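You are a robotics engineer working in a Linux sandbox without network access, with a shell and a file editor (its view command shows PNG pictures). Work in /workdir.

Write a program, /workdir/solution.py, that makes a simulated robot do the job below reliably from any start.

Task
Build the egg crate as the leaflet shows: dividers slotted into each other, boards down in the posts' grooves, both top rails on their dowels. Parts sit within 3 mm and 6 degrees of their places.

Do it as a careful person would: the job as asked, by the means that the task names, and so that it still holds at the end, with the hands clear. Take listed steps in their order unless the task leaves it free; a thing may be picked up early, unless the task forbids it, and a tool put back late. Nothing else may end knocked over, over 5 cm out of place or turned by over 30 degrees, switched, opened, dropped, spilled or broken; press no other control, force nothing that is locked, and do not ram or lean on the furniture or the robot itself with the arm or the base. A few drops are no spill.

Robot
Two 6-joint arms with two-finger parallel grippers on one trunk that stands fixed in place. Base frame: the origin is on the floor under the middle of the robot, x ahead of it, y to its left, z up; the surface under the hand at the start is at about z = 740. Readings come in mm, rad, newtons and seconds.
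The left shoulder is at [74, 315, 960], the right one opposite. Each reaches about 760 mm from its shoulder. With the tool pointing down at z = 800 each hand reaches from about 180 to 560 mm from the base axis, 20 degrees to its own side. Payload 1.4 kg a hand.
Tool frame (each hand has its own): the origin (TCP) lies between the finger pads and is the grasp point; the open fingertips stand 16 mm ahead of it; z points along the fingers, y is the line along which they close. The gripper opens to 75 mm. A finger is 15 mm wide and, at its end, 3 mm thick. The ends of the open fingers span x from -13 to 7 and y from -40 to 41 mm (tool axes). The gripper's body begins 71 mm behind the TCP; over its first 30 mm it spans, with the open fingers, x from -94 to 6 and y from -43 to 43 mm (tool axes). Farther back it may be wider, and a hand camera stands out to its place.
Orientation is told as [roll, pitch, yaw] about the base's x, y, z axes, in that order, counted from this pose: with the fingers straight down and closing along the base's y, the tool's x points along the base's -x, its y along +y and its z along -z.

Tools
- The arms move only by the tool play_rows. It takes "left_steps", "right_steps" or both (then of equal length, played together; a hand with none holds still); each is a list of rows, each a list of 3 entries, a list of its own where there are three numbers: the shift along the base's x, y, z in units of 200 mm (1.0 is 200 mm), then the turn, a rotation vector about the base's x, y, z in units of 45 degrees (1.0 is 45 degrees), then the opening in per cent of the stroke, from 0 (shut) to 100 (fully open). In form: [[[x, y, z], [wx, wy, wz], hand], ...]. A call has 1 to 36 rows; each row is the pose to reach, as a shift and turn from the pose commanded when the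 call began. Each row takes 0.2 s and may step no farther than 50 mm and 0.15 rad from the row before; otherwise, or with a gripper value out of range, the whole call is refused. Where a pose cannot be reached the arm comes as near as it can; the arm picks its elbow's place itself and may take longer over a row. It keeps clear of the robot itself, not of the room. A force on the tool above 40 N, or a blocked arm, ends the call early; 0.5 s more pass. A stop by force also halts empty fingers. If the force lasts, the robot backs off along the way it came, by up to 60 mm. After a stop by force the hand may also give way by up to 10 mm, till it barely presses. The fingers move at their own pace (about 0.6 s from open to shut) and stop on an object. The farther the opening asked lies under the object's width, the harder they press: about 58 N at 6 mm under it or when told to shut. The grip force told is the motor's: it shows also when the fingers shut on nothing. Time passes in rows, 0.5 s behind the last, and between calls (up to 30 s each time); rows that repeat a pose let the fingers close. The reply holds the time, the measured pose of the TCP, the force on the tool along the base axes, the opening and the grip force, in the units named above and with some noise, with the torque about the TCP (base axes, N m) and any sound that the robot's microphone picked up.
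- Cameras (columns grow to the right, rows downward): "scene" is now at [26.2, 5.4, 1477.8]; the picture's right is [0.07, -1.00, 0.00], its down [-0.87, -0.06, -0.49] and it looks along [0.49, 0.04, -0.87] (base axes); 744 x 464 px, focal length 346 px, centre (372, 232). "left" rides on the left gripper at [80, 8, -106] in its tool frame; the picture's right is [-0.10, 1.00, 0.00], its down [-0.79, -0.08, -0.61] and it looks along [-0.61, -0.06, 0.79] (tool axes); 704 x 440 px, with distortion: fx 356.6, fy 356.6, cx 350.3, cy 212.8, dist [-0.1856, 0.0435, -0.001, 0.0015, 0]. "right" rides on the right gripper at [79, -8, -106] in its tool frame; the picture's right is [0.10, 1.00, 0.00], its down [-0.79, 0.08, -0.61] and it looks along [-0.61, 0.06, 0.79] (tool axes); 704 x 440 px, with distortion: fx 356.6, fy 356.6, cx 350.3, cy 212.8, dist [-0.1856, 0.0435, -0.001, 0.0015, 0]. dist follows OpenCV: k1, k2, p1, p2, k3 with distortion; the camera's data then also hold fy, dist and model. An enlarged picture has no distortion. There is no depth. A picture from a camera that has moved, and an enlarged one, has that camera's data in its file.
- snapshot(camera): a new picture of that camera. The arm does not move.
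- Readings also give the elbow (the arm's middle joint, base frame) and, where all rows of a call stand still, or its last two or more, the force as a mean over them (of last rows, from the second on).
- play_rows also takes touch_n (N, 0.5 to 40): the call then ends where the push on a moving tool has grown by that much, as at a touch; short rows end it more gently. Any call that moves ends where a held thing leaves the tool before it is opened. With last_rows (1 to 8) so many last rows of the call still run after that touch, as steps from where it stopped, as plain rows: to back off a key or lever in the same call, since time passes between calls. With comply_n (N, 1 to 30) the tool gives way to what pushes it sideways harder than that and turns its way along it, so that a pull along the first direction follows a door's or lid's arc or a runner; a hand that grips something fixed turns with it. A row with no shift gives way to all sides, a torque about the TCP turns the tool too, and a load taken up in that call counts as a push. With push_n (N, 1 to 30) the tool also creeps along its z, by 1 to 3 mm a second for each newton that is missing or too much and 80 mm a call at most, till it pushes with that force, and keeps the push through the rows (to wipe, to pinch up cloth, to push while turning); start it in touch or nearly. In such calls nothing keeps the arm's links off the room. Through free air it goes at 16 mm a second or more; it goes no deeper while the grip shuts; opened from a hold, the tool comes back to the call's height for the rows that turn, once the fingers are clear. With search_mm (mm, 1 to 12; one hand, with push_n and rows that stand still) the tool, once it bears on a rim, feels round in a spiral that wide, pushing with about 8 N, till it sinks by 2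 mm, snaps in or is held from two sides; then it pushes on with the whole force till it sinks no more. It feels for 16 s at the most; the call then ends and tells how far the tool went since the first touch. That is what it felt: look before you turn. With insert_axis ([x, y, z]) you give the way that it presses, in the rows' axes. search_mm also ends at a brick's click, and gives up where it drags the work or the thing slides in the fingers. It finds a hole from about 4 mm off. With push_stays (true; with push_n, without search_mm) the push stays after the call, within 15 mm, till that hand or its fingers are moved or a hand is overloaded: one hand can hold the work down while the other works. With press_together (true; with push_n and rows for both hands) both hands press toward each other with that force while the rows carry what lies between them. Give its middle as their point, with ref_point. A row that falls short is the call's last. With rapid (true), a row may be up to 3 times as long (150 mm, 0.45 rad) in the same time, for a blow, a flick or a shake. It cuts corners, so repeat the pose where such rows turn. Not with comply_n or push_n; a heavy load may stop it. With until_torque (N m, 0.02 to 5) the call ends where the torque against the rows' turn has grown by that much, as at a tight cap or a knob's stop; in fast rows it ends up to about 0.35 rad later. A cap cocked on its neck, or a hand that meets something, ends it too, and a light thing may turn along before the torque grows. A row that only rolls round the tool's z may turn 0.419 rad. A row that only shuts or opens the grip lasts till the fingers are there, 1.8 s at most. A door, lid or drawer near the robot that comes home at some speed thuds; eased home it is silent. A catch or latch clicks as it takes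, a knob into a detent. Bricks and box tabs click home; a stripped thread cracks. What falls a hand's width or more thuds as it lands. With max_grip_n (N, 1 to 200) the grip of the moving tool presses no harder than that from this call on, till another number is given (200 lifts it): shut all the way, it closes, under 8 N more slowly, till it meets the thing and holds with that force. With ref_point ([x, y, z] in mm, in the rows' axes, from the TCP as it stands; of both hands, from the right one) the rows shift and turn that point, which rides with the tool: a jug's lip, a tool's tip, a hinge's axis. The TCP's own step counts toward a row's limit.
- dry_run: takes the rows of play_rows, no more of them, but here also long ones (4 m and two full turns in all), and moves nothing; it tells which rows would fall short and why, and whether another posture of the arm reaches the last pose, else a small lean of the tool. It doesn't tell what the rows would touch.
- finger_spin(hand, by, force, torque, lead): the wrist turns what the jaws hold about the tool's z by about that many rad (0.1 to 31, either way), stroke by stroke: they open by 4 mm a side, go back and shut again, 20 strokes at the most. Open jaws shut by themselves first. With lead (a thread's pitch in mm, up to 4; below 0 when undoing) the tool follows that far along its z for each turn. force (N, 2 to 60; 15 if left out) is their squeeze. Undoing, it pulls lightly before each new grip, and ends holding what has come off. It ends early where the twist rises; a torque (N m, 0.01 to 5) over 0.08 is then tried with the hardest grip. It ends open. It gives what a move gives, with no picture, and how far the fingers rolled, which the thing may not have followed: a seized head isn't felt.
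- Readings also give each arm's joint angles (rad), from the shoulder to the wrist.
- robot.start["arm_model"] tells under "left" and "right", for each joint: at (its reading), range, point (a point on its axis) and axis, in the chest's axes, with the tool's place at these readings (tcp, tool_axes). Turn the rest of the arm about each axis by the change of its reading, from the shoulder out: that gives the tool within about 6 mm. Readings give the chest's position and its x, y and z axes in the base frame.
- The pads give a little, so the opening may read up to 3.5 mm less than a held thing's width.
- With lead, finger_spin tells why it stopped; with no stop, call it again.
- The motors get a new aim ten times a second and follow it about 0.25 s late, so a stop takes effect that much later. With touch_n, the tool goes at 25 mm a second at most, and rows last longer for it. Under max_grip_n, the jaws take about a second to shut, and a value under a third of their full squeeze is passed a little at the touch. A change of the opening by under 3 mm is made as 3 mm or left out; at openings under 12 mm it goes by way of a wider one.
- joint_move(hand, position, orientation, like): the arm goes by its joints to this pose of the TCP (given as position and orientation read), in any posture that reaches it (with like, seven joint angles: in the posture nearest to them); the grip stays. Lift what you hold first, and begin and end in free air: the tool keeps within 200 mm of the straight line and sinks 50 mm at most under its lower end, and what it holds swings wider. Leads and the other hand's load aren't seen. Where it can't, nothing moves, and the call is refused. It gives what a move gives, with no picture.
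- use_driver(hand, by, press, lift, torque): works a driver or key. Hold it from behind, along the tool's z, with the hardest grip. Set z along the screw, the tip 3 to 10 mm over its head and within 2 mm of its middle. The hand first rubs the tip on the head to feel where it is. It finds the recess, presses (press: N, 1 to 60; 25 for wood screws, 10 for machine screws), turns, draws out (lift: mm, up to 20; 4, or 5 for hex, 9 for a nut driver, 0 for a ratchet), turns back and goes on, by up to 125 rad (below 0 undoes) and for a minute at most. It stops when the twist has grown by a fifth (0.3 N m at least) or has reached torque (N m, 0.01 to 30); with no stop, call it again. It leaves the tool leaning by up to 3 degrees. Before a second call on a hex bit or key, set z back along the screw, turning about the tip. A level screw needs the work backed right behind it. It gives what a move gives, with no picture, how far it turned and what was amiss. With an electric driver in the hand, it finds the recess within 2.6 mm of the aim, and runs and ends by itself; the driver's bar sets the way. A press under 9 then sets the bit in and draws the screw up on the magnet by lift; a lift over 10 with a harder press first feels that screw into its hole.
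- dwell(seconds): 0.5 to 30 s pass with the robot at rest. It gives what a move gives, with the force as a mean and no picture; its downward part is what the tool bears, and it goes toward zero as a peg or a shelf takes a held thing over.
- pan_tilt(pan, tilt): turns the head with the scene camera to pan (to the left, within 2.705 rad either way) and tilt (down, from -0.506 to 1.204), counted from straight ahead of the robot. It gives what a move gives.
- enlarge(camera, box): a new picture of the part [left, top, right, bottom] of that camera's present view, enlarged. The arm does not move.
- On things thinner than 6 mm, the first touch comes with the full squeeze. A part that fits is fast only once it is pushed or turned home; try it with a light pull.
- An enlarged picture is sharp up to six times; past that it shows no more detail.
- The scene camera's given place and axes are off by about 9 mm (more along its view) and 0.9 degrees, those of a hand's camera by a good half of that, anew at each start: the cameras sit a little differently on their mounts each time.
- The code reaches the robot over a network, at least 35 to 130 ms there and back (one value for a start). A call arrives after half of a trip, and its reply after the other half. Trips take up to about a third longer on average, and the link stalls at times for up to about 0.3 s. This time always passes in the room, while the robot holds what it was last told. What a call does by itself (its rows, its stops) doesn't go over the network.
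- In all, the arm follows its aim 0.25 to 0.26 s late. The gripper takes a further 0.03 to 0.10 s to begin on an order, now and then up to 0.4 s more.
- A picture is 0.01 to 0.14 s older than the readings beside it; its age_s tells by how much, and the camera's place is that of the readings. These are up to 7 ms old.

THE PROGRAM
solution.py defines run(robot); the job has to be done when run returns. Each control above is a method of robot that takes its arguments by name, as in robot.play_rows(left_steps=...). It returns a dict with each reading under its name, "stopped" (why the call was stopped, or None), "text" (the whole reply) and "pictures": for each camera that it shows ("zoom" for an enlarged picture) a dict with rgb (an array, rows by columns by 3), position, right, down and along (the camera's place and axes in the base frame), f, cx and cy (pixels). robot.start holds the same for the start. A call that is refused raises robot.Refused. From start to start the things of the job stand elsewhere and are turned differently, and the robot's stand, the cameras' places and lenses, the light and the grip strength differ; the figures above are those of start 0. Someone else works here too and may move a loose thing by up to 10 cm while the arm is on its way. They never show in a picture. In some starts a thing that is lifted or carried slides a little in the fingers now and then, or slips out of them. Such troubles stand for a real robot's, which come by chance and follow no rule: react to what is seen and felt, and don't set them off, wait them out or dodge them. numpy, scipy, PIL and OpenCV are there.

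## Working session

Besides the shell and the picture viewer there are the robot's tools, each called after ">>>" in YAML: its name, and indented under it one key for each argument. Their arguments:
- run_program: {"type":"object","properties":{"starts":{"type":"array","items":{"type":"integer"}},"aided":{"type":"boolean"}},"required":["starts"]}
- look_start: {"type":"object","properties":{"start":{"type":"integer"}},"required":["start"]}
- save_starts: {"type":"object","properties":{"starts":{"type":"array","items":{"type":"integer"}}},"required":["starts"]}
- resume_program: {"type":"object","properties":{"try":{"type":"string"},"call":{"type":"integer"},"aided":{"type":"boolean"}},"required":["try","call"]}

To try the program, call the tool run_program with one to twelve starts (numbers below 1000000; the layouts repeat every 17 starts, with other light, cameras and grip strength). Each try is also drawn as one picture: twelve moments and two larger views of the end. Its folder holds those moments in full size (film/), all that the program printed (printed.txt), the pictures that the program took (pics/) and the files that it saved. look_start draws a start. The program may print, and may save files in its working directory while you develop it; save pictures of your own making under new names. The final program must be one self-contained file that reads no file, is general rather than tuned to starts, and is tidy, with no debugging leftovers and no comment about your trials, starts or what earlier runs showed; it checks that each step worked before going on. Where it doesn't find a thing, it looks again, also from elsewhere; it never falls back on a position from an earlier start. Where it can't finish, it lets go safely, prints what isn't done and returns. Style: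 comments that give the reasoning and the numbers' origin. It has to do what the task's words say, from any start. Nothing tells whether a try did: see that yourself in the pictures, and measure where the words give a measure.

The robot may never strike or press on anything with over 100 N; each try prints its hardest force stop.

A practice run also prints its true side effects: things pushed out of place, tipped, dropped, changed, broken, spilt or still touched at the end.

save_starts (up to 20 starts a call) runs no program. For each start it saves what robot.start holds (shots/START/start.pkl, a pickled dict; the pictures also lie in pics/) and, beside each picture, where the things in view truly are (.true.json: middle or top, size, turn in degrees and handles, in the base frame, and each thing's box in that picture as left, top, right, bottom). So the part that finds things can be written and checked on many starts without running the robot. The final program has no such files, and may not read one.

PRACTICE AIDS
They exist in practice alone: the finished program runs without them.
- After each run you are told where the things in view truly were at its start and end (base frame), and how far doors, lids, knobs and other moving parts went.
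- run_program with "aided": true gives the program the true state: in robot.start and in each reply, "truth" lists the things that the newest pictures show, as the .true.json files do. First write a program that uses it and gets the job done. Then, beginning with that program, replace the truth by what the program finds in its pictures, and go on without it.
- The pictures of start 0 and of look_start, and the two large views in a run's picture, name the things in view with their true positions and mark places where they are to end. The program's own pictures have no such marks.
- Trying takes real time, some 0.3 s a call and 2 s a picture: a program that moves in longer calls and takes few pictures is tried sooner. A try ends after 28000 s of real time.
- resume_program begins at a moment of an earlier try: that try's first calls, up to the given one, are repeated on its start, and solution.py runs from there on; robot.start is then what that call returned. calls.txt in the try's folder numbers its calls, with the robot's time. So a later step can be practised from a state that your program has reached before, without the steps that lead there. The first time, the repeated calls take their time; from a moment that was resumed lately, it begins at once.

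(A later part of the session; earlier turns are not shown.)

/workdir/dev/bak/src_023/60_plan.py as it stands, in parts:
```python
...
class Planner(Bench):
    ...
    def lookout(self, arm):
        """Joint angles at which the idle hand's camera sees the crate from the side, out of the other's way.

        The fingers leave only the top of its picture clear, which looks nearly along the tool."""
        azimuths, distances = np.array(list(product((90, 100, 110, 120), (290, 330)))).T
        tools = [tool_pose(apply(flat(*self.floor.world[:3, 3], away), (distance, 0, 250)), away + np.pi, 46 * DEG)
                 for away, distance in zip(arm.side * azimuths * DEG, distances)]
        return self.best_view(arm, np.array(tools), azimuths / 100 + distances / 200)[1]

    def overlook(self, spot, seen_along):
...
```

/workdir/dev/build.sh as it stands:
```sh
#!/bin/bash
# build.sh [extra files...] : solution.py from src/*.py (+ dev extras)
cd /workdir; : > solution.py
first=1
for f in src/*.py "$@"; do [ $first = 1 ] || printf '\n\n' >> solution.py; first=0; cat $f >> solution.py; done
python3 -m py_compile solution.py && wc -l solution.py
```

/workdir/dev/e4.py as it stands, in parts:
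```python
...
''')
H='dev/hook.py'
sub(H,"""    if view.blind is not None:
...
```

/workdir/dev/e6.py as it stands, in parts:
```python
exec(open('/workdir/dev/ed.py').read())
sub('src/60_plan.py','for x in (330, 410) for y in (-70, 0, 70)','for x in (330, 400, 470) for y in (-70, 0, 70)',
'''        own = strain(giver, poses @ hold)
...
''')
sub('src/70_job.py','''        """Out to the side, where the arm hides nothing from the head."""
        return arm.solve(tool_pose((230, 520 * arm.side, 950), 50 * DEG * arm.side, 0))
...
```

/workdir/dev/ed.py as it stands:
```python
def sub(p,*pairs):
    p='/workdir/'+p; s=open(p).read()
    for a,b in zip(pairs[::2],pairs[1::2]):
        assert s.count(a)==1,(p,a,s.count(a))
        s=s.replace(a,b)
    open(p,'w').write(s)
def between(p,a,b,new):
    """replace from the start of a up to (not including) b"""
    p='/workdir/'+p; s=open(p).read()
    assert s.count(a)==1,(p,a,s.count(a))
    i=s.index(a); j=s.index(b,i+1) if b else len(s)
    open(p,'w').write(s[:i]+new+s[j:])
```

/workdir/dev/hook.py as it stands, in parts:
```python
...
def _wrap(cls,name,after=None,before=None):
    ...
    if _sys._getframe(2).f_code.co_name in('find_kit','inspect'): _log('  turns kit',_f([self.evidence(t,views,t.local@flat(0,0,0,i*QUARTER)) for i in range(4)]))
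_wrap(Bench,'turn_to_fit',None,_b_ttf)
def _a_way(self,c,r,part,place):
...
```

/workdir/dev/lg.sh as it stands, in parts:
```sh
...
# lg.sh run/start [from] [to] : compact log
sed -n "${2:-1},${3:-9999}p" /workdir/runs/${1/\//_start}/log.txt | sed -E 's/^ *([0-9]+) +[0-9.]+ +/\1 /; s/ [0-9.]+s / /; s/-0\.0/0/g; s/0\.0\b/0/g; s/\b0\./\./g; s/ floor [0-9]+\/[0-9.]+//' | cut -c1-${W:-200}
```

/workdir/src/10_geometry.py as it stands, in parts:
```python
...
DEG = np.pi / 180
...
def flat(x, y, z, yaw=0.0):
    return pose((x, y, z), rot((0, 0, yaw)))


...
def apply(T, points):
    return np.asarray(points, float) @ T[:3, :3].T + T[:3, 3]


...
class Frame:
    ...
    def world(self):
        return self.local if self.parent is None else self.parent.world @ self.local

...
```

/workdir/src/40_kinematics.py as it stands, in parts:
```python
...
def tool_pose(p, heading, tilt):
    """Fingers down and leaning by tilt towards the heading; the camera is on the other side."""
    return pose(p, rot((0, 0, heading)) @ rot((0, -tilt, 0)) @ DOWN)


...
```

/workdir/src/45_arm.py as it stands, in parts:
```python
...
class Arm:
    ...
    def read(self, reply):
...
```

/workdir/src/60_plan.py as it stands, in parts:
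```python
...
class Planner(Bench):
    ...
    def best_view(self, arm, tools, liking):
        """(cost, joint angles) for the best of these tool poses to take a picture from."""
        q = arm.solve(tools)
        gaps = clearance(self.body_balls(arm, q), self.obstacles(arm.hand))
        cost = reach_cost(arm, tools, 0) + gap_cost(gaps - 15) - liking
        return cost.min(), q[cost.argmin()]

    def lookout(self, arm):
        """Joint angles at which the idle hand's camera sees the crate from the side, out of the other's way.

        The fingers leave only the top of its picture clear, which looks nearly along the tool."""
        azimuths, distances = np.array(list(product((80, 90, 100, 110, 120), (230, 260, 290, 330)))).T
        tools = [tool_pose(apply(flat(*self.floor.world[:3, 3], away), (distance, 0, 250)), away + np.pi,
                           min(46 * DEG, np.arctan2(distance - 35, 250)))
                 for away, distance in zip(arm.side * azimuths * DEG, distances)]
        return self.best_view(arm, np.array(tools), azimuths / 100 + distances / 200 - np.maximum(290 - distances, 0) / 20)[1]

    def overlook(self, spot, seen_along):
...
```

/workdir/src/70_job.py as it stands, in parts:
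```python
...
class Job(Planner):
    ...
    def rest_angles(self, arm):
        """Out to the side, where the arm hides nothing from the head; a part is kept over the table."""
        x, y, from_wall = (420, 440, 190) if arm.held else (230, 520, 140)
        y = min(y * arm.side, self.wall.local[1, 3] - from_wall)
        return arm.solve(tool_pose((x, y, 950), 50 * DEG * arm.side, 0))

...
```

```bash
cd /workdir && python3 - <<'E'
exec(open('/workdir/dev/ed.py').read())
sub('dev/hook.py',"_wrap(Bench,'turn_to_fit',None,_b_ttf)","_wrap(Job,'turn_to_fit',None,_b_ttf)")
sub('src/70_job.py',"(420, 440, 190) if arm.held else (230, 520, 140)","(420, 440, 190) if arm.held else (230, 520, 155)")
sub('src/60_plan.py','''        azimuths, distances = np.array(list(product((80, 90, 100, 110, 120), (230, 260, 290, 330)))).T
        tools = [tool_pose(apply(flat(*self.floor.world[:3, 3], away), (distance, 0, 250)), away + np.pi,
                           min(46 * DEG, np.arctan2(distance - 35, 250)))
                 for away, distance in zip(arm.side * azimuths * DEG, distances)]
        return self.best_view(arm, np.array(tools), azimuths / 100 + distances / 200 - np.maximum(290 - distances, 0) / 20)[1]
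''','''        azimuths, distances = np.array(list(product((90, 100, 110, 120), (290, 330)))).T
        tools = [tool_pose(apply(flat(*self.floor.world[:3, 3], away), (distance, 0, 250)), away + np.pi, 46 * DEG)
                 for away, distance in zip(arm.side * azimuths * DEG, distances)]
        return self.best_view(arm, np.array(tools), azimuths / 100 + distances / 200)[1]
''')
E
dev/build.sh dev/hook.py; cat dev/ev.py
```

```text
2756 solution.py
import sys,re,glob
# ev.py run/start [from_call to_call]: event summary
for a in [x for x in sys.argv[1:] if '/' in x]:
    rng=[int(x) for x in sys.argv[1:] if '/' not in x]+[0,99999][len([x for x in sys.argv[1:] if '/' not in x]):]
    print('==',a); out=''
    for l in open(glob.glob('/workdir/runs/'+a.replace('/','_start'))[0]+'/log.txt'):
        m=re.match(r' *(\d+) +([\d.]+) +(.*)',l)
        if not m: continue
        c,t,r=int(m[1]),m[2],m[3]
        if not rng[0]<=c<=rng[1]: continue
        def sh(s): return re.sub(r'\b0\.','.',re.sub(r'-?\b0\.0\b','0',s))
        if r.startswith('pick'): out+=f'\n{c} {r}:'
        elif r.startswith('look#'):
            n=re.match(r'look#(\d+)',r)[1]
            if 'AT' in r: out+=f' #{n}'+sh(r.split('AT')[1])
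            lo=[s for s in re.findall(r'\d+/(0\.\d+)',r) if float(s)<.55]
            if lo: out+=f' (#{n} low {min(lo)})'
        elif r.startswith('settle'):
            m=re.search(r'(\d+) pulses -> ([\d.inf]+)',r)
            if int(m[1])>5: out+=f' <{m[1]}p {m[2]}>'
        elif r.startswith('insert') and 'RAISED' not in r: out+=' |I'
        elif r.startswith('swing'): out+=' v'
        elif r.startswith('let_go'): out+=' |L'
        elif r.startswith('gripped'): out+=' '+r.split(' q')[0][8:]
        elif r.startswith('seek'): out+=' {'+sh(r[11:])+'}'
        elif r.split()[0] in('thread','lowered','grip','watch','park','insert','prepare','find_kit','kit','fingers','left','right') and 'RAISED' not in r: pass
        else: out+=f'\n  !{c} '+r[:200]
    print(out)
```

>>> run_program:
  starts: [14,24,27,32,33,38,45,41]

```text
start 14: the program ran to its end; ended at 1151 s after 966 calls; force stops 0; side effects: none; picture: runs/024_start14/film.png
truly, at the start (base frame, mm): egg crate floor middle [475.0, 48.0, 754.0], turned 32.0 degrees; corner post middle [561.0, 463.0, 790.0], turned -172.0 degrees; corner post middle [569.0, 406.0, 790.0], turned 98.0 degrees; corner post middle [576.0, 348.0, 790.0], turned -172.0 degrees; corner post middle [584.0, 291.0, 790.0], turned 98.0 degrees; long divider middle [277.0, 377.0, 773.0], turned -71.0 degrees; long side board middle [348.0, 402.0, 782.0], turned -71.0 degrees; end board middle [611.0, -201.0, 782.0], turned -85.0 degrees; top rail middle [256.0, -200.0, 747.0], turned 88.0 degrees; long divider middle [312.0, 389.0, 773.0], turned -71.0 degrees; long side board middle [384.0, 415.0, 782.0], turned -71.0 degrees; end board middle [648.0, -198.0, 782.0], turned -85.0 degrees; top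 rail middle [412.0, -323.0, 747.0], turned 99.0 degrees; cross divider middle [497.0, -211.0, 773.0], turned -85.0 degrees; cross divider middle [535.0, -208.0, 773.0], turned -85.0 degrees; cross divider middle [573.0, -205.0, 773.0], turned -85.0 degrees
truly, at the end (base frame, mm): egg crate floor middle [376.0, 7.0, 754.0], turned -44.0 degrees; corner post middle [506.0, -10.0, 793.0], turned 136.0 degrees; corner post middle [563.0, 406.0, 790.0], turned 96.0 degrees; corner post middle [395.0, -123.0, 793.0], turned 45.0 degrees; corner post middle [245.0, 25.0, 793.0], turned -44.0 degrees; long divider middle [358.0, -11.0, 783.0], turned -45.0 degrees; long side board middle [348.0, 402.0, 782.0], turned -71.0 degrees; end board middle [610.0, -201.0, 782.0], turned -85.0 degrees; top rail middle [256.0, -200.0, 747.0], turned 88.0 degrees; long divider middle [394.0, 26.0, 783.0], turned -45.0 degrees; long side board middle [384.0, 415.0, 782.0], turned -71.0 degrees; end board middle [648.0, -198.0, 782.0], turned -85.0 degrees; top rail middle [412.0, -323.0, 747.0], turned 99.0 degrees; cross divider middle [376.0, 7.0, 783.0], turned -134.0 degrees; cross divider middle [339.0, 43.0, 783.0], turned -134.0 degrees; cross divider middle [412.0, -29.0, 783.0], turned -134.0 degrees
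Trouble: no post is in reach
Trouble: no post is in reach
Trouble: no post is in reach
Trouble: no post is in reach
Trouble: no post is in reach
Trouble: no post is in reach
Trouble: no post is in reach
Trouble: no post is in reach
Trouble: no post is in reach
Trouble: no post is in reach
Trouble: no post is in reach
Trouble: no post is in reach
Trouble: no post is in reach
Trouble: no post is in reach
Not built in: 1 post, 2 side board, 2 end board, 2 top rail

start 24: the program ran to its end; ended at 2288 s after 1958 calls; force stops 0; side effects: none; picture: runs/024_start24/film.png
truly, at the start (base frame, mm): egg crate floor middle [373.0, 35.0, 754.0], turned -178.0 degrees; corner post middle [503.0, 356.0, 790.0], turned 64.0 degrees; corner post middle [477.0, 304.0, 790.0], turned 154.0 degrees; corner post middle [452.0, 251.0, 790.0], turned 64.0 degrees; long divider middle [238.0, 274.0, 773.0], turned -61.0 degrees; long side board middle [305.0, 310.0, 782.0], turned -61.0 degrees; end board middle [490.0, -203.0, 782.0], turned -74.0 degrees; top rail middle [200.0, -284.0, 747.0], turned 76.0 degrees; long divider middle [272.0, 292.0, 773.0], turned -61.0 degrees; long side board middle [338.0, 328.0, 782.0], turned -61.0 degrees; end board middle [526.0, -192.0, 782.0], turned -74.0 degrees; top rail middle [291.0, -192.0, 747.0], turned -95.0 degrees; cross divider middle [380.0, -235.0, 773.0], turned -74.0 degrees; cross divider middle [417.0, -224.0, 773.0], turned -74.0 degrees; cross divider middle [453.0, -213.0, 773.0], turned -74.0 degrees; short slotted stand middle [288.0, 301.0, 751.0], turned -61.0 degrees
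truly, at the end (base frame, mm): egg crate floor middle [372.0, 35.0, 754.0], turned -178.0 degrees; corner post middle [480.0, -41.0, 792.0], turned 92.0 degrees; corner post middle [270.0, -47.0, 792.0], turned 2.0 degrees; corner post middle [475.0, 117.0, 792.0], turned -179.0 degrees; corner post middle [265.0, 110.0, 792.0], turned -88.0 degrees; long divider middle [372.0, 61.0, 783.0], turned 2.0 degrees; long side board middle [374.0, -44.0, 792.0], turned 2.0 degrees; end board middle [478.0, 38.0, 792.0], turned 92.0 degrees; top rail middle [478.0, 39.0, 835.0], turned -88.0 degrees; long divider middle [374.0, 9.0, 783.0], turned 2.0 degrees; long side board middle [369.0, 114.0, 792.0], turned 2.0 degrees; end board middle [268.0, 31.0, 792.0], turned -88.0 degrees; top rail middle [267.0, 31.0, 835.0], turned -88.0 degrees; cross divider middle [373.0, 35.0, 783.0], turned 92.0 degrees; cross divider middle [321.0, 33.0, 783.0], turned 91.0 degrees; cross divider middle [425.0, 37.0, 783.0], turned 92.0 degrees
Trouble: the end board does not go in
Trouble: the end board does not go in
Trouble: no post is in reach
Trouble: no post is in reach
Trouble: no post is in reach
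Trouble: no post is in reach
Trouble: no post is in reach
Trouble: no post is in reach
Trouble: no post is in reach
Trouble: no post is in reach
Trouble: no post is in reach
Trouble: no post is in reach
Trouble: no post is in reach
Trouble: no post is in reach
Not built in: 1 post

start 27: the program ran to its end; ended at 905 s after 833 calls; force stops 0; side effects: crate post3 on the floor; picture: runs/024_start27/film.png
truly, at the start (base frame, mm): egg crate floor middle [534.0, 45.0, 754.0], turned 96.0 degrees; corner post middle [618.0, 423.0, 790.0], turned -162.0 degrees; corner post middle [636.0, 368.0, 790.0], turned 108.0 degrees; corner post middle [654.0, 313.0, 790.0], turned -162.0 degrees; corner post middle [673.0, 258.0, 790.0], turned 108.0 degrees; long divider middle [325.0, 361.0, 773.0], turned -97.0 degrees; long side board middle [401.0, 351.0, 782.0], turned -97.0 degrees; end board middle [561.0, -245.0, 782.0], turned -93.0 degrees; top rail middle [295.0, -166.0, 747.0], turned -97.0 degrees; long divider middle [363.0, 356.0, 773.0], turned -97.0 degrees; long side board middle [439.0, 347.0, 782.0], turned -97.0 degrees; end board middle [599.0, -247.0, 782.0], turned -93.0 degrees; top rail middle [369.0, -175.0, 747.0], turned -88.0 degrees; cross divider middle [447.0, -240.0, 773.0], turned -93.0 degrees; cross divider middle [485.0, -242.0, 773.0], turned -93.0 degrees; cross divider middle [523.0, -243.0, 773.0], turned -93.0 degrees
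truly, at the end (base frame, mm): egg crate floor middle [381.0, 48.0, 754.0], turned 149.0 degrees; corner post middle [408.0, 567.0, 789.0], turned 46.0 degrees; corner post middle [250.0, 36.0, 793.0], turned -31.0 degrees; corner post middle [429.0, -74.0, 793.0], turned 58.0 degrees; corner post middle [314.0, -245.0, 12.0], turned -109.0 degrees; long divider middle [368.0, 26.0, 783.0], turned 149.0 degrees; long side board middle [401.0, 351.0, 782.0], turned -97.0 degrees; end board middle [561.0, -245.0, 782.0], turned -93.0 degrees; top rail middle [295.0, -166.0, 747.0], turned -97.0 degrees; long divider middle [394.0, 70.0, 783.0], turned 149.0 degrees; long side board middle [438.0, 347.0, 782.0], turned -97.0 degrees; end board middle [599.0, -247.0, 782.0], turned -93.0 degrees; top rail middle [369.0, -175.0, 747.0], turned -88.0 degrees; cross divider middle [336.0, 75.0, 783.0], turned -121.0 degrees; cross divider middle [381.0, 48.0, 783.0], turned -121.0 degrees; cross divider middle [425.0, 21.0, 783.0], turned -121.0 degrees
Trouble: the post is not where it was
Trouble: the post is not where it was
Trouble: the post is not where it was
Trouble: the post is not where it was
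Trouble: the post is not where it was
Trouble: the post is not where it was
Trouble: the post is not where it was
Trouble: the post is not where it was
Trouble: the post is not where it was
Trouble: the post is not where it was
Trouble: the post is not where it was
Trouble: the post is not where it was
Trouble: the post is not where it was
Trouble: the post is not where it was
Not built in: 1 post, 2 side board, 2 end board, 2 top rail

start 32: the program ran to its end; ended at 1320 s after 1283 calls; force stops 0; side effects: none; picture: runs/024_start32/film.png
truly, at the start (base frame, mm): egg crate floor middle [304.0, 22.0, 754.0], turned 0.0 degrees; corner post middle [534.0, 347.0, 790.0], turned -163.0 degrees; corner post middle [568.0, 236.0, 790.0], turned -163.0 degrees; corner post middle [585.0, 180.0, 790.0], turned 107.0 degrees; long divider middle [263.0, 298.0, 773.0], turned -84.0 degrees; long side board middle [339.0, 306.0, 782.0], turned -84.0 degrees; end board middle [514.0, -250.0, 782.0], turned -114.0 degrees; top rail middle [201.0, -326.0, 747.0], turned 88.0 degrees; long divider middle [301.0, 302.0, 773.0], turned -84.0 degrees; long side board middle [377.0, 309.0, 782.0], turned -84.0 degrees; end board middle [548.0, -265.0, 782.0], turned -114.0 degrees; top rail middle [312.0, -320.0, 747.0], turned 90.0 degrees; cross divider middle [409.0, -204.0, 773.0], turned -114.0 degrees; cross divider middle [444.0, -219.0, 773.0], turned -114.0 degrees; cross divider middle [479.0, -234.0, 773.0], turned -114.0 degrees; short slotted stand middle [320.0, 304.0, 751.0], turned -84.0 degrees
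truly, at the end (base frame, mm): egg crate floor middle [349.0, 8.0, 754.0], turned -1.0 degrees; corner post middle [242.0, -69.0, 792.0], turned -1.0 degrees; corner post middle [245.0, 89.0, 792.0], turned -90.0 degrees; corner post middle [455.0, 85.0, 792.0], turned 178.0 degrees; corner post middle [452.0, -73.0, 792.0], turned 89.0 degrees; long divider middle [350.0, 35.0, 783.0], turned -1.0 degrees; long side board middle [350.0, 87.0, 792.0], turned -1.0 degrees; end board middle [243.0, 10.0, 792.0], turned -91.0 degrees; top rail middle [244.0, 10.0, 835.0], turned -91.0 degrees; long divider middle [349.0, -17.0, 783.0], turned -1.0 degrees; long side board middle [346.0, -71.0, 792.0], turned -1.0 degrees; end board middle [453.0, 5.0, 792.0], turned -91.0 degrees; top rail middle [454.0, 5.0, 835.0], turned -91.0 degrees; cross divider middle [350.0, 9.0, 783.0], turned -91.0 degrees; cross divider middle [297.0, 10.0, 783.0], turned -91.0 degrees; cross divider middle [402.0, 8.0, 783.0], turned -91.0 degrees
The crate is built.

start 33: the program ran to its end; ended at 2177 s after 1820 calls; force stops 1, the hardest at 52 N; side effects: none; picture: runs/024_start33/film.png
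truly, at the start (base frame, mm): egg crate floor middle [531.0, 50.0, 754.0], turned 138.0 degrees; corner post middle [652.0, 444.0, 790.0], turned 157.0 degrees; corner post middle [630.0, 390.0, 790.0], turned 67.0 degrees; corner post middle [607.0, 337.0, 790.0], turned 157.0 degrees; corner post middle [585.0, 283.0, 790.0], turned 67.0 degrees; long divider middle [314.0, 386.0, 773.0], turned -105.0 degrees; long side board middle [388.0, 366.0, 782.0], turned -105.0 degrees; end board middle [572.0, -247.0, 782.0], turned -106.0 degrees; top rail middle [285.0, -231.0, 747.0], turned -95.0 degrees; long divider middle [351.0, 376.0, 773.0], turned -105.0 degrees; long side board middle [425.0, 357.0, 782.0], turned -105.0 degrees; end board middle [608.0, -257.0, 782.0], turned -106.0 degrees; top rail middle [362.0, -296.0, 747.0], turned -104.0 degrees; cross divider middle [462.0, -216.0, 773.0], turned -106.0 degrees; cross divider middle [499.0, -226.0, 773.0], turned -106.0 degrees; cross divider middle [535.0, -236.0, 773.0], turned -106.0 degrees
truly, at the end (base frame, mm): egg crate floor middle [416.0, 34.0, 754.0], turned 135.0 degrees; corner post middle [397.0, 164.0, 792.0], turned -135.0 degrees; corner post middle [435.0, -96.0, 792.0], turned 45.0 degrees; corner post middle [547.0, 16.0, 792.0], turned 135.0 degrees; corner post middle [286.0, 53.0, 792.0], turned -45.0 degrees; long divider middle [399.0, 15.0, 783.0], turned 135.0 degrees; long side board middle [360.0, -21.0, 792.0], turned 135.0 degrees; end board middle [341.0, 109.0, 792.0], turned -135.0 degrees; top rail middle [341.0, 108.0, 835.0], turned -135.0 degrees; long divider middle [435.0, 52.0, 783.0], turned 135.0 degrees; long side board middle [472.0, 91.0, 792.0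], turned 135.0 degrees; end board middle [490.0, -41.0, 792.0], turned -135.0 degrees; top rail middle [490.0, -40.0, 835.0], turned -135.0 degrees; cross divider middle [416.0, 34.0, 783.0], turned -135.0 degrees; cross divider middle [380.0, 71.0, 783.0], turned -135.0 degrees; cross divider middle [453.0, -3.0, 783.0], turned -135.0 degrees
The right arm stopped: stopped in row 16 (right hand): the force on the tool passed its limit at 52 N (the readings are from after the stop); the commanded pose is now the measured one
Trouble: the end board is not where it was
Trouble: no post is in reach
Trouble: no post is in reach
Trouble: no post is in reach
Trouble: no post is in reach
Trouble: no post is in reach
Trouble: no post is in reach
Trouble: no post is in reach
Trouble: no post is in reach
Trouble: no post is in reach
Trouble: no post is in reach
Trouble: no post is in reach
Trouble: no post is in reach
Not built in: 2 post

start 38: the program ran to its end; ended at 955 s after 818 calls; force stops 0; side effects: none; picture: runs/024_start38/film.png
truly, at the start (base frame, mm): egg crate floor middle [451.0, -65.0, 754.0], turned 9.0 degrees; corner post middle [530.0, 286.0, 790.0], turned -150.0 degrees; corner post middle [559.0, 236.0, 790.0], turned 120.0 degrees; corner post middle [588.0, 185.0, 790.0], turned -150.0 degrees; corner post middle [617.0, 135.0, 790.0], turned 120.0 degrees; long divider middle [295.0, 298.0, 773.0], turned -87.0 degrees; long side board middle [371.0, 301.0, 782.0], turned -87.0 degrees; end board middle [498.0, -374.0, 782.0], turned -115.0 degrees; top rail middle [231.0, -287.0, 747.0], turned -102.0 degrees; long divider middle [333.0, 300.0, 773.0], turned -87.0 degrees; long side board middle [409.0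, 303.0, 782.0], turned -87.0 degrees; end board middle [533.0, -390.0, 782.0], turned -115.0 degrees; top rail middle [307.0, -321.0, 747.0], turned -94.0 degrees; cross divider middle [395.0, -327.0, 773.0], turned -115.0 degrees; cross divider middle [429.0, -343.0, 773.0], turned -115.0 degrees; cross divider middle [464.0, -358.0, 773.0], turned -115.0 degrees
truly, at the end (base frame, mm): egg crate floor middle [364.0, -5.0, 754.0], turned -15.0 degrees; corner post middle [282.0, 98.0, 793.0], turned -105.0 degrees; corner post middle [242.0, -54.0, 793.0], turned -15.0 degrees; corner post middle [485.0, 45.0, 793.0], turned 165.0 degrees; corner post middle [614.0, 136.0, 790.0], turned 120.0 degrees; long divider middle [358.0, -30.0, 783.0], turned -15.0 degrees; long side board middle [371.0, 301.0, 782.0], turned -87.0 degrees; end board middle [498.0, -374.0, 782.0], turned -114.0 degrees; top rail middle [231.0, -287.0, 747.0], turned -102.0 degrees; long divider middle [371.0, 20.0, 783.0], turned -15.0 degrees; long side board middle [409.0, 303.0, 782.0], turned -87.0 degrees; end board middle [533.0, -390.0, 782.0], turned -114.0 degrees; top rail middle [307.0, -321.0, 747.0], turned -94.0 degrees; cross divider middle [364.0, -6.0, 783.0], turned -104.0 degrees; cross divider middle [314.0, 8.0, 783.0], turned -104.0 degrees; cross divider middle [415.0, -18.0, 783.0], turned -105.0 degrees
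Trouble: no post is in reach
Trouble: no post is in reach
Trouble: no post is in reach
Trouble: no post is in reach
Trouble: no post is in reach
Trouble: no post is in reach
Trouble: no post is in reach
Trouble: no post is in reach
Trouble: no post is in reach
Trouble: no post is in reach
Trouble: no post is in reach
Trouble: no post is in reach
Trouble: no post is in reach
Trouble: no post is in reach
Not built in: 1 post, 2 side board, 2 end board, 2 top rail

start 45: the program ran to its end; ended at 2641 s after 1670 calls; force stops 0; side effects: none; picture: runs/024_start45/film.png
truly, at the start (base frame, mm): egg crate floor middle [487.0, -45.0, 754.0], turned 37.0 degrees; corner post middle [522.0, 352.0, 790.0], turned 173.0 degrees; corner post middle [514.0, 294.0, 790.0], turned 83.0 degrees; corner post middle [507.0, 237.0, 790.0], turned 173.0 degrees; corner post middle [500.0, 179.0, 790.0], turned 83.0 degrees; long divider middle [309.0, 291.0, 773.0], turned -75.0 degrees; long side board middle [383.0, 311.0, 782.0], turned -75.0 degrees; end board middle [627.0, -305.0, 782.0], turned -71.0 degrees; top rail middle [353.0, -343.0, 747.0], turned 166.0 degrees; long divider middle [346.0, 301.0, 773.0], turned -75.0 degrees; long side board middle [420.0, 321.0, 782.0], turned -75.0 degrees; end board middle [663.0, -293.0, 782.0], turned -71.0 degrees; top rail middle [280.0, -71.0, 747.0], turned -81.0 degrees; cross divider middle [519.0, -342.0, 773.0], turned -71.0 degrees; cross divider middle [555.0, -330.0, 773.0], turned -71.0 degrees; cross divider middle [591.0, -318.0, 773.0], turned -71.0 degrees
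truly, at the end (base frame, mm): egg crate floor middle [368.0, -8.0, 754.0], turned 88.0 degrees; corner post middle [444.0, -115.0, 792.0], turned 88.0 degrees; corner post middle [286.0, -111.0, 792.0], turned -2.0 degrees; corner post middle [451.0, 94.0, 792.0], turned 179.0 degrees; corner post middle [292.0, 99.0, 792.0], turned -93.0 degrees; long divider middle [394.0, -8.0, 783.0], turned -92.0 degrees; long side board middle [447.0, -11.0, 792.0], turned -92.0 degrees; end board middle [366.0, -113.0, 792.0], turned -2.0 degrees; top rail middle [539.0, -562.0, 752.0], turned 103.0 degrees; long divider middle [342.0, -6.0, 783.0], turned -92.0 degrees; long side board middle [289.0, -6.0, 792.0], turned -91.0 degrees; end board middle [371.0, 96.0, 792.0], turned -2.0 degrees; top rail middle [365.0, -113.0, 835.0], turned 178.0 degrees; cross divider middle [368.0, -7.0, 783.0], turned -2.0 degrees; cross divider middle [367.0, -59.0, 783.0], turned -2.0 degrees; cross divider middle [370.0, 45.0, 783.0], turned -2.0 degrees
The right arm stopped: stopped in row 6 (right hand): the held thing left the tool; the commanded pose is now the measured one
Trouble: a part has slipped out of the fingers
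Trouble: the top rail could not be found
Trouble: the top rail could not be found
Trouble: the top rail could not be found
Trouble: the top rail could not be found
Trouble: the top rail could not be found
Trouble: the top rail could not be found
Trouble: the top rail could not be found
Trouble: the top rail could not be found
Trouble: the top rail could not be found
Trouble: the top rail could not be found
Trouble: the top rail could not be found
Trouble: the top rail could not be found
Trouble: the top rail could not be found
Not built in: 1 top rail

start 41: the program ran to its end; ended at 1491 s after 1436 calls; force stops 0; side effects: none; picture: runs/024_start41/film.png
truly, at the start (base frame, mm): egg crate floor middle [373.0, 35.0, 754.0], turned -178.0 degrees; corner post middle [528.0, 408.0, 790.0], turned 154.0 degrees; corner post middle [503.0, 356.0, 790.0], turned 64.0 degrees; corner post middle [477.0, 304.0, 790.0], turned 154.0 degrees; corner post middle [452.0, 251.0, 790.0], turned 64.0 degrees; long divider middle [238.0, 274.0, 773.0], turned -61.0 degrees; long side board middle [305.0, 310.0, 782.0], turned -61.0 degrees; end board middle [490.0, -203.0, 782.0], turned -74.0 degrees; top rail middle [200.0, -284.0, 747.0], turned 76.0 degrees; long divider middle [272.0, 292.0, 773.0], turned -61.0 degrees; long side board middle [338.0, 328.0, 782.0], turned -61.0 degrees; end board middle [526.0, -192.0, 782.0], turned -74.0 degrees; top rail middle [291.0, -192.0, 747.0], turned -95.0 degrees; cross divider middle [380.0, -235.0, 773.0], turned -74.0 degrees; cross divider middle [417.0, -224.0, 773.0], turned -74.0 degrees; cross divider middle [453.0, -213.0, 773.0], turned -74.0 degrees
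truly, at the end (base frame, mm): egg crate floor middle [373.0, 35.0, 754.0], turned -178.0 degrees; corner post middle [480.0, -41.0, 792.0], turned 92.0 degrees; corner post middle [270.0, -48.0, 792.0], turned 2.0 degrees; corner post middle [475.0, 117.0, 792.0], turned 180.0 degrees; corner post middle [265.0, 111.0, 792.0], turned -88.0 degrees; long divider middle [372.0, 61.0, 783.0], turned 2.0 degrees; long side board middle [374.0, -44.0, 792.0], turned 2.0 degrees; end board middle [477.0, 38.0, 792.0], turned 92.0 degrees; top rail middle [478.0, 38.0, 835.0], turned -89.0 degrees; long divider middle [374.0, 9.0, 783.0], turned 2.0 degrees; long side board middle [369.0, 114.0, 792.0], turned 2.0 degrees; end board middle [267.0, 31.0, 792.0], turned -88.0 degrees; top rail middle [268.0, 31.0, 835.0], turned -88.0 degrees; cross divider middle [374.0, 35.0, 783.0], turned 92.0 degrees; cross divider middle [322.0, 33.0, 783.0], turned 92.0 degrees; cross divider middle [426.0, 37.0, 783.0], turned 92.0 degrees
The crate is built.
```

```bash
cd /workdir && for s in 14 38 27; do echo == $s; grep -E "turns|turned|pick post|seat post|RAISED" runs/024_start$s/log.txt | sed -E 's/^ *([0-9]+) +[0-9.]+ +/\1 /; s/\.[0-9]//g' | cut -c1-150 | head -42; done
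```

```text
== 14
11 turns kit [114 178 111 48]
11 turned post [0 0 0 0 0 90]
11 turns kit [93 52 97 138]
11 turned post [0 0 0 -0 -0 -90]
11 turns kit [64 105 63 22]
11 turned post [0 0 0 0 0 90]
11 turns kit [74 35 80 119]
11 turned post [0 0 0 -0 -0 -90]
466 pick post
471 turns grip [123 50 55 128] [73 49 33 57]
474 turns grip [115 54 65 126] [64 45 33 53]
477 turns grip [86 45 58 99] [46 25 17 38]
483 turns pick [74 31 40 83] [84 48 32 68]
513 turns release [73 47 54 80] [14 14 9 9] [16 16 11 11]
517 turns release [62 38 48 71] [29 25 15 18] [46 41 16 22]
517 seat post OK [0 0 0 0 -0 -0]
517 pick post
523 turns grip [126 89 54 91] [66 55 18 29]
526 turns grip [103 79 47 72] [61 49 12 24]
529 turns grip [115 87 43 72] [36 23 4 17]
535 turns pick [90 73 31 49] [47 31 6 22]
586 turns release [79 53 31 56] [-0 -0 -0 -0] [50 34 -9 6]
590 turns release [100 76 36 60] [20 3 -17 -0] [64 37 -5 20]
590 seat post OK [-0 0 0 0 0 0]
590 pick post
596 turns grip [98 59 74 113] [75 49 36 62]
599 turns grip [109 55 61 115] [76 42 31 65]
602 turns grip [80 58 67 89] [59 34 24 49]
607 turns pick [96 49 66 113] [74 41 31 63]
607 turned post [0 0 0 0 0 -90]
641 turns release [62 57 43 47] [7 7 5 5] [12 25 25 12]
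645 turns release [112 96 59 75] [6 6 5 5] [47 102 92 37]
645 turned post [0 0 0 -0 -0 90]
645 seat post NO not entered
649 pick post
654 turns grip [88 69 31 50] [33 30 19 21]
657 turns grip [93 77 30 47] [31 29 17 19]
660 turns grip [94 76 34 52] [23 24 14 14]
669 turns pick [65 55 16 26] [26 26 17 17]
710 turns release [107 88 29 49] [10 3 -0 5] [-1 0 -1 -3]
714 turns release [93 74 36 55] [26 13 6 18] [-1 -2 1 2]
714 seat post OK [-0 0 0 0 -0 0]
== 38
11 turns kit [88 109 74 52]
11 turned post [0 0 0 0 0 90]
11 turns kit [65 23 43 85]
11 turned post [0 0 0 -0 -0 -90]
11 turns kit [67 101 67 33]
11 turned post [0 0 0 0 0 90]
11 turns kit [48 42 88 95]
11 turned post [0 0 0 -0 -0 -90]
392 pick post
397 turns grip [123 45 33 111] [4 4 4 4]
400 turns grip [138 56 46 128] [2 2 2 2]
405 turns grip [122 40 37 119] [-0 -0 -0 -0]
411 turns pick [124 39 37 122] [1 1 1 1]
439 turns release [115 42 37 110] [8 10 8 6] [10 4 5 11]
443 turns release [122 56 48 113] [5 5 4 4] [28 16 10 22]
443 seat post OK [0 -0 0 0 0 -0]
443 pick post
449 turns grip [53 42 -20 -9] [93 44 33 82]
452 turns grip [63 47 -20 -4] [74 35 27 65]
455 turns grip [56 43 -42 -29] [32 14 11 30]
460 turns pick [37 28 -56 -47] [41 16 16 41]
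510 turns release [71 54 -15 1] [11 9 -3 -1] [26 10 10 26]
514 turns release [63 48 -4 11] [13 11 -4 -1] [52 21 17 48]
514 seat post OK [0 -0 -0 0 0 0]
514 pick post
520 turns grip [109 98 31 42] [-0 -0 -0 -0]
523 turns grip [126 113 35 49] [-0 -0 -0 -0]
526 turns grip [138 133 54 59] [-0 -0 -0 -0]
531 turns pick [116 109 37 45] [-0 -0 -0 -0]
562 turns release [89 82 43 50] [9 5 5 9] [68 63 -46 -41]
566 turns release [107 95 38 51] [15 -9 -7 17] [70 59 -50 -39]
566 seat post OK [-0 0 0 -0 0 0]
566 advance RAISED Halt no post is in reach
586 turns kit [125 93 44 76]
586 seat post OK [0 -0 0 0 0 -0]
586 turns kit [121 56 -35 30]
586 seat post OK [-0 0 0 0 0 0]
586 turns kit [124 42 -2 79]
586 seat post OK [0 0 -0 0 -0 0]
586 advance RAISED Halt no post is in reach
605 turns kit [107 74 30 63]
605 seat post OK [0 -0 0 0 0 -0]
== 27
11 turns kit [60 112 124 72]
11 turned post [0 0 0 0 0 180]
11 turns kit [61 22 46 85]
11 turned post [0 0 0 -0 -0 -90]
11 turns kit [65 102 68 31]
11 turned post [0 0 0 0 0 90]
11 turns kit [79 43 87 123]
11 turned post [0 0 0 -0 -0 -90]
447 pick post
452 turns grip [135 125 37 46] [26 22 12 16]
455 turns grip [139 130 45 54] [22 12 2 12]
458 turns grip [142 135 51 58] [12 0 -1 10]
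464 turns pick [129 125 43 46] [19 2 1 18]
511 turns release [83 73 41 50] [12 7 4 9] [85 56 -48 -19]
515 turns release [118 109 32 41] [48 18 -6 23] [90 63 -44 -17]
515 seat post OK [-0 0 0 -0 -0 -0]
515 pick post
521 turns grip [116 49 41 108] [84 38 22 67]
524 turns grip [134 56 46 124] [71 32 18 57]
527 turns grip [138 59 51 130] [41 32 15 24]
538 turns pick [121 48 47 119] [48 33 17 31]
565 turns release [119 50 39 108] [1 2 1 0] [4 3 3 4]
569 turns release [114 46 38 106] [1 1 1 1] [43 21 15 37]
569 seat post OK [-0 -0 -0 0 -0 -0]
569 pick post
575 turns grip [131 45 51 137] [-0 -0 -0 -0]
578 turns grip [138 59 62 141] [-0 -0 -0 -0]
581 turns grip [125 45 45 125] [-0 -0 -0 -0]
589 turns pick [118 39 39 118] [-0 -0 -0 -0]
621 turns release [104 43 43 104] [17 2 11 25] [29 -52 -18 63]
625 turns release [114 42 40 112] [12 -5 25 43] [31 -55 -0 86]
625 turned post [0 0 0 0 0 -90]
625 seat post NO not entered
629 pick post
634 turns grip [50 -16 -14 52] [-0 -0 -0 -0]
637 turns grip [65 -2 21 90] [-0 -0 -0 -0]
640 turns grip [57 -24 -24 57] [-0 -0 -0 -0]
646 turns pick [68 -17 -2 83] [-0 -0 -0 -0]
646 turned post [0 0 0 -0 0 -90]
651 turns put_down [81 65 -19 -3] [23 33 -4 -14]
661 look RAISED Changed the post is not where it was
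671 look RAISED Changed the post is not where it was
```

```bash
cd /workdir && python3 - <<'E'
import re,glob,numpy as np
for d in sorted(glob.glob('runs/024_start*')):
    L=open(d+'/log.txt').read().split('\n'); out=[];kit=[]
    for i,l in enumerate(L):
        if 'turns release' in l or 'turns kit' in l:
            v=np.array([[float(x) for x in g.split()] for g in re.findall(r'\[([^\]]*)\]',l)]).sum(0)
            if 'kit' in l:
                if len(kit)<4: kit.append(v)
            elif any('seat' in x for x in L[i+1:i+3]): out.append(int(v[1:].max()-v[0]))
    k=np.array(kit); print(d[-8:],'release',out,'kit',int(k[:,0].sum()),int(k[0,1]+k[1,3]+k[2,1]+k[3,3]),int(k[0,3]+k[1,1]+k[2,3]+k[3,1]),int(k[:,2].sum()))
E
python3 dev/ev.py 024/27 640 840 | cut -c1-260 | head -50
```

```text
_start14 release [-25, -67, 39, -32] kit 347 542 158 353
_start24 release [-28, -56, -78, -52] kit 419 251 205 37
_start27 release [-65, -13, 83, -75] kit 266 423 169 327
_start32 release [-53, -44, -18, -43] kit 248 357 150 259
_start33 release [-17, -19, -49, 7, -26] kit 505 289 238 21
_start38 release [-14, -48, -48] kit 269 391 151 273
_start41 release [-23, -55, -74, -48] kit 281 442 56 218
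_start45 release [-57, -65, -55, -25] kit 444 645 208 409
== 024/27

  !640 turns grip [57.7 -24.1 -24.5 57.3] [-0.0 -0.0 -0.0 -0.0] 23.3 w24 d26 cost 0.5 #130[-3.0 1.9 13.7 .3 1.3 -88.2]
  !646 turns pick [68.4 -17.4 -2.8 83.0] [-0.0 -0.0 -0.0 -0.0]
  !646 turned post [0.0 0.0 0.0 -0.0 0.0 -90.0]
  !646 set_aside right
  !646 put_down right 
  !651 turns put_down [81.0 65.4 -19.4 -3.8] [23.6 33.0 -4.7 -14.2] |L
  !659 TEXT right joints allow a turn about the tool's z of: [2.269, -1.92] heard: thud {hand [17.4 12.8 13.4 .4 .7 -.3]} (#132 low 0.08)
  !661 look RAISED Changed the post is not where it was
  !661 recover 
  !665 take_stock post (#137 low 0.05)
  !671 look RAISED Changed the post is not where it was {post [1.6 1.2 0 0 0 -1.7]}
  !674 inspect {post [-1.4 -4.2 0 0 0 -2.2]}
  !683 seat long divider OK [-0.2 -0.9 0.3 -0.7 0.1 0.0]
  !683 seat long divider OK [0.2 -0.7 0.2 -0.5 0.1 0.1]
  !683 seat cross divider OK [0.1 0.0 0.1 0.1 0.1 0.2]
  !683 seat cross divider OK [0.1 0.0 0.2 0.1 0.0 0.2]
  !683 seat cross divider OK [0.0 0.1 0.3 0.1 -0.0 0.2]
  !683 turns kit [145.9 73.0 -41.1 31.8]
  !683 seat post OK [-0.3 0.3 0.1 -0.0 -0.1 0.0]
  !683 turns kit [132.7 44.8 -18.4 69.5]
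  !683 seat post OK [0.0 -0.1 -0.1 0.1 -0.1 0.6]
683 pick post:
  !688 turns grip [104.1 45.2 37.2 96.1] [7.5 7.5 6.7 6.7]
  !691 turns grip [113.1 57.2 50.2 106.1] [9.8 9.8 8.6 8.6]
  !694 turns grip [89.7 52.2 52.1 89.6] [5.4 5.4 2.7 2.7] 23.1 w24 d26 cost 1.3
  !700 turns pick [118.4 46.7 46.2 117.8] [3.0 3.0 1.3 1.3] |I #148[.7 3.8 29.5 .8 .3 .1] {post [11.1 9.2 0 0 0 .5]} #149[1.2 -2.4 17.2 -.6 .6 -.1] #150[-.5 -1.7 17.9 -.5 .8 -.2] v #151[.2 .4 11.1 .2 .6 -.2] #152[.5 .3 .1 -.2 -.1 .1] |L {post [7.1 6.2 -.9 .1 0
  !735 turns release [92.7 37.5 38.4 93.6] [22.2 8.1 7.1 21.3] [90.7 7.0 -25.0 58.6] #154[.6 .2 .2 -.1 0 .3]
  !739 turns release [120.3 53.6 45.6 112.3] [62.5 44.9 23.7 41.4] [121.8 35.1 -10.8 75.8]
  !739 seat post OK [0.6 0.2 0.2 -0.1 -0.0 0.3]
739 pick post: (#155 low 0.06)
  !745 look RAISED Changed the post is not where it was
  !745 recover 
  !749 take_stock post (#160 low 0.00)
  !755 look RAISED Changed the post is not where it was
  !758 inspect {post [2.2 .2 0 0 0 -2.6]}
  !767 seat long divider OK [-0.2 -0.9 0.3 -0.7 0.0 0.1]
  !767 seat long divider OK [0.2 -0.7 0.2 -0.5 0.0 0.1]
  !767 seat cross divider OK [0.1 -0.0 0.2 0.1 0.0 0.1]
  !767 seat cross divider OK [0.1 -0.0 0.3 0.1 0.0 0.1]
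  !767 seat cross divider OK [-0.0 0.1 0.2 0.1 0.0 0.3]
  !767 turns kit [172.2 97.0 35.5 110.7]
  !767 seat post OK [0.5 0.3 0.2 -0.0 0.0 0.4]
  !767 turns kit [145.5 78.0 -26.1 41.4]
  !767 seat post OK [-0.3 0.3 0.2 -0.0 -0.1 -0.0]
  !767 turns kit [124.4 55.8 -3.4 65.2]
  !767 seat post OK [0.0 -0.1 -0.1 0.2 -0.1 0.6]
767 pick post: {post [-2.6 3.4 0 0 0 -.4]} {post [-2.8 3.2 0 0 0 -9.8]}
  !772 turns grip [11.3 21.2 26.7 16.8] [-1.7 12.2 21.3 7.4]
```

```bash
cd /workdir && python3 dev/ev.py 024/24 850 1700 | cut -c1-1900 | head -30
```

```text
== 024/24
 <12p 1.15> #157[-2.8 1.4 76.9 -1.0 1.8 .2] <12p 1.21> #158[-3.9 .9 76.9 -1.1 2.5 .2] v #159[0 -.9 68.4 -1.9 .6 .1] <12p 4.29> #160[-.1 3.0 75.6 -.9 2.7 .3] #161[-4.1 1.0 76.4 -.3 3.6 .1] v #162[-.9 -.7 66.8 -1.2 2.0 .1] <12p 1.93> #163[-1.7 1.2 72.4 -.1 3.1 0] #164[-1.4 .6 69.9 -.3 3.2 0] v {end board [.5 .1 -.1 0 -.4 0]} #165[2.3 -.9 61.3 -1.0 1.3 -.1] #166[2.3 .9 2.9 .2 -.2 -.2] #167[1.9 .8 2.5 .2 .1 -.2] #168[1.4 .8 2.3 .2 .1 -.2] |L #169[1.2 .7 .7 .3 -.6 0] #170[1.2 1.0 .4 .7 -.2 0]
  !961 seat end board OK [1.2 1.0 0.4 0.7 -0.2 0.0]
961 pick end board: 5.1 w6 d20 cost 0.8 {hand [-.5 -1.4 -1.4 -.6 .5 0]} |I #175[-5.0 1.5 103.1 -.2 .2 -1.0] #176[1.3 -.6 86.0 -.5 -1.0 -.2] v #177[-.8 2.3 78.5 .4 -.4 -.2] <12p 1.77> #178[-3.1 -.3 74.3 -1.0 2.4 -.1] #179[0 -1.2 85.7 -1.9 .8 .1] #180[2.2 -.6 87.4 -1.4 -.2 .2] v #181[-.6 3.9 77.6 -.3 .5 .2] <12p 3.19> #182[-1.6 -1.9 79.0 -2.6 1.3 0] <8p 5.90>
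  !1054 RETREAT #183[-5.3 5.2 88.5 -2.2 .9 .1] #184[-3.3 4.7 97.2 .6 .6 .1] #185[1.5 -1.2 86.2 -.4 -.5 .2] v #186[-.9 2.8 70.8 1.2 .5 .2] <10p 5.80> #187[-2.9 1.2 80.7 -1.0 2.5 .3] #188[.7 0 86.9 -.4 -.3 .3] v #189[-3.4 7.4 73.4 1.3 .4 .3] #190[-2.1 -.7 76.7 -.5 2.6 .4] v #191[-3.7 1.7 66.6 .3 3.2 .4] <9p 4.61> #192[-.9 2.3 68.6 -1.2 1.5 .5] <12p 3.55>
  !1137 RETREAT #193[-6.3 11.9 85.4 .9 3.0 .3] #194[-.9 4.6 92.4 .3 .5 .2] <8p 4.61> #195[-2.4 4.8 80.5 -.1 -.2 -.2] <6p 0.48> #196[-1.8 -.3 76.7 -.8 2.4 0] v #197[-3.5 2.4 67.3 0 3.0 0] <12p 3.07> #198[2.9 -1.6 73.0 -.5 1.5 .8]
  !1196 RETREAT #199[-11.9 17.3 82.7 2.1 3.2 -.1]
  !1201 insert RAISED Halt the end board does not go in
  !1201 recover 
  !1207 take_stock 
  !1214 inspect
  !1223 seat long divider OK [1.8 0.3 0.5 0.1 0.1 0.1]
  !1223 seat long divider OK [1.6 0.5 0.5 0.3 0.2 0.1]
  !1223 seat cross divider OK [0.0 -0.1 0.6 0.1 0.2 -0.3]
  !1223 seat cross divider OK [-0.0 -0.4 0.3 -0.0 0.1 -0.4]
  !1223 seat cross divider OK [0.1 0.1 0.6 -0.1 -0.2 0.1]
  !1223 turns kit [85.8 36.7 23.0 72.1]
  !1223 seat post OK [0.1 0.1 0.4 0.1 -0.1 0.7]
  !1223 turns kit [80.7 -7.1 -49.9 38.0]
  !1223 seat post OK [-0.2 -0.0 0.4 -0.0 -0.0 -0.0]
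  !1223 turns kit [81.3 76.8 12.8 17.3]
  !1223 seat post OK [0.3 -0.1 0.4 0.1 -0.0 -1.7]
  !1223 turns kit [106.9 40.9 -49.3 16.7]
  !1223 seat post OK [0.1 -0.4 0.5 0.1 -0.3 -0.0]
  !1223 seat side board OK [-0.2 1.1 0.2 0.8 0.0 -0.3]
  !1223 seat side board OK [-0.1 -0.9 0.3 -0.7 0.0 0.2]
  !1223 seat end board OK [-0.5 1.0 0.5 0.8 0.1 0.1] |I #210[-8.3 6.3 98.8 .4 1.3 -.1] #211[.9 1.0 86.1 -.2 -.6 .2] #212[-.8 .9 77.6 .5 .2 -.2] <10p 6.13>
  !1251 RETREAT #213[-9.2 12.7 85.2 1.7 3.0 .1] #214[-3.1 4.9 99.0 .2 .3 0] #215[.8 .4 86.2 -.2 -.3 .1] v #216[-1.3 3.4 76.0 .9 .5 .1] <6p 5.97> #217[-3.7 2.0 73.9 .5 1.4 -.5] <12p 0.94> #218[-2.5 -1.1 76.7 -.9 1.6 0] v #219[-3.8 .7 67.7 -.1 2.4 .1] <12p 3.44> #220[3.3 -2.4 73.1 -2.0 1.5 -.2] <10p 6.28>
  !1327 RETREAT #221[-3.4 3.2 92.2 -2.3 1.8 -.1] #222[-1.8 7.0 97.7 .5 .4 .1] #223[.6 -.2 85.6 -.3 -.5 .5] v #224[-1.2 2.6 71.0 1.1 0 .5] #225[-2.3 1.1 74.3 -.2 2.8 .4] <12p 1.31> #226[-2.8 -2.3 78.0 -1.1 1.4 0] <12p 1.58> #227[-1.0 -.1 76.4 -2.3 1.3 .2] v #228[-2.0 1.4 69.0 -1.6 1.7 .2] <10p 5.04> #229[4.2 -4.0 72.4 -.9 .8 .1] <12p 4.63>
  !1416 RETREAT #230[-7.5 11.3 83.9 .9 3.1 -.2]
```

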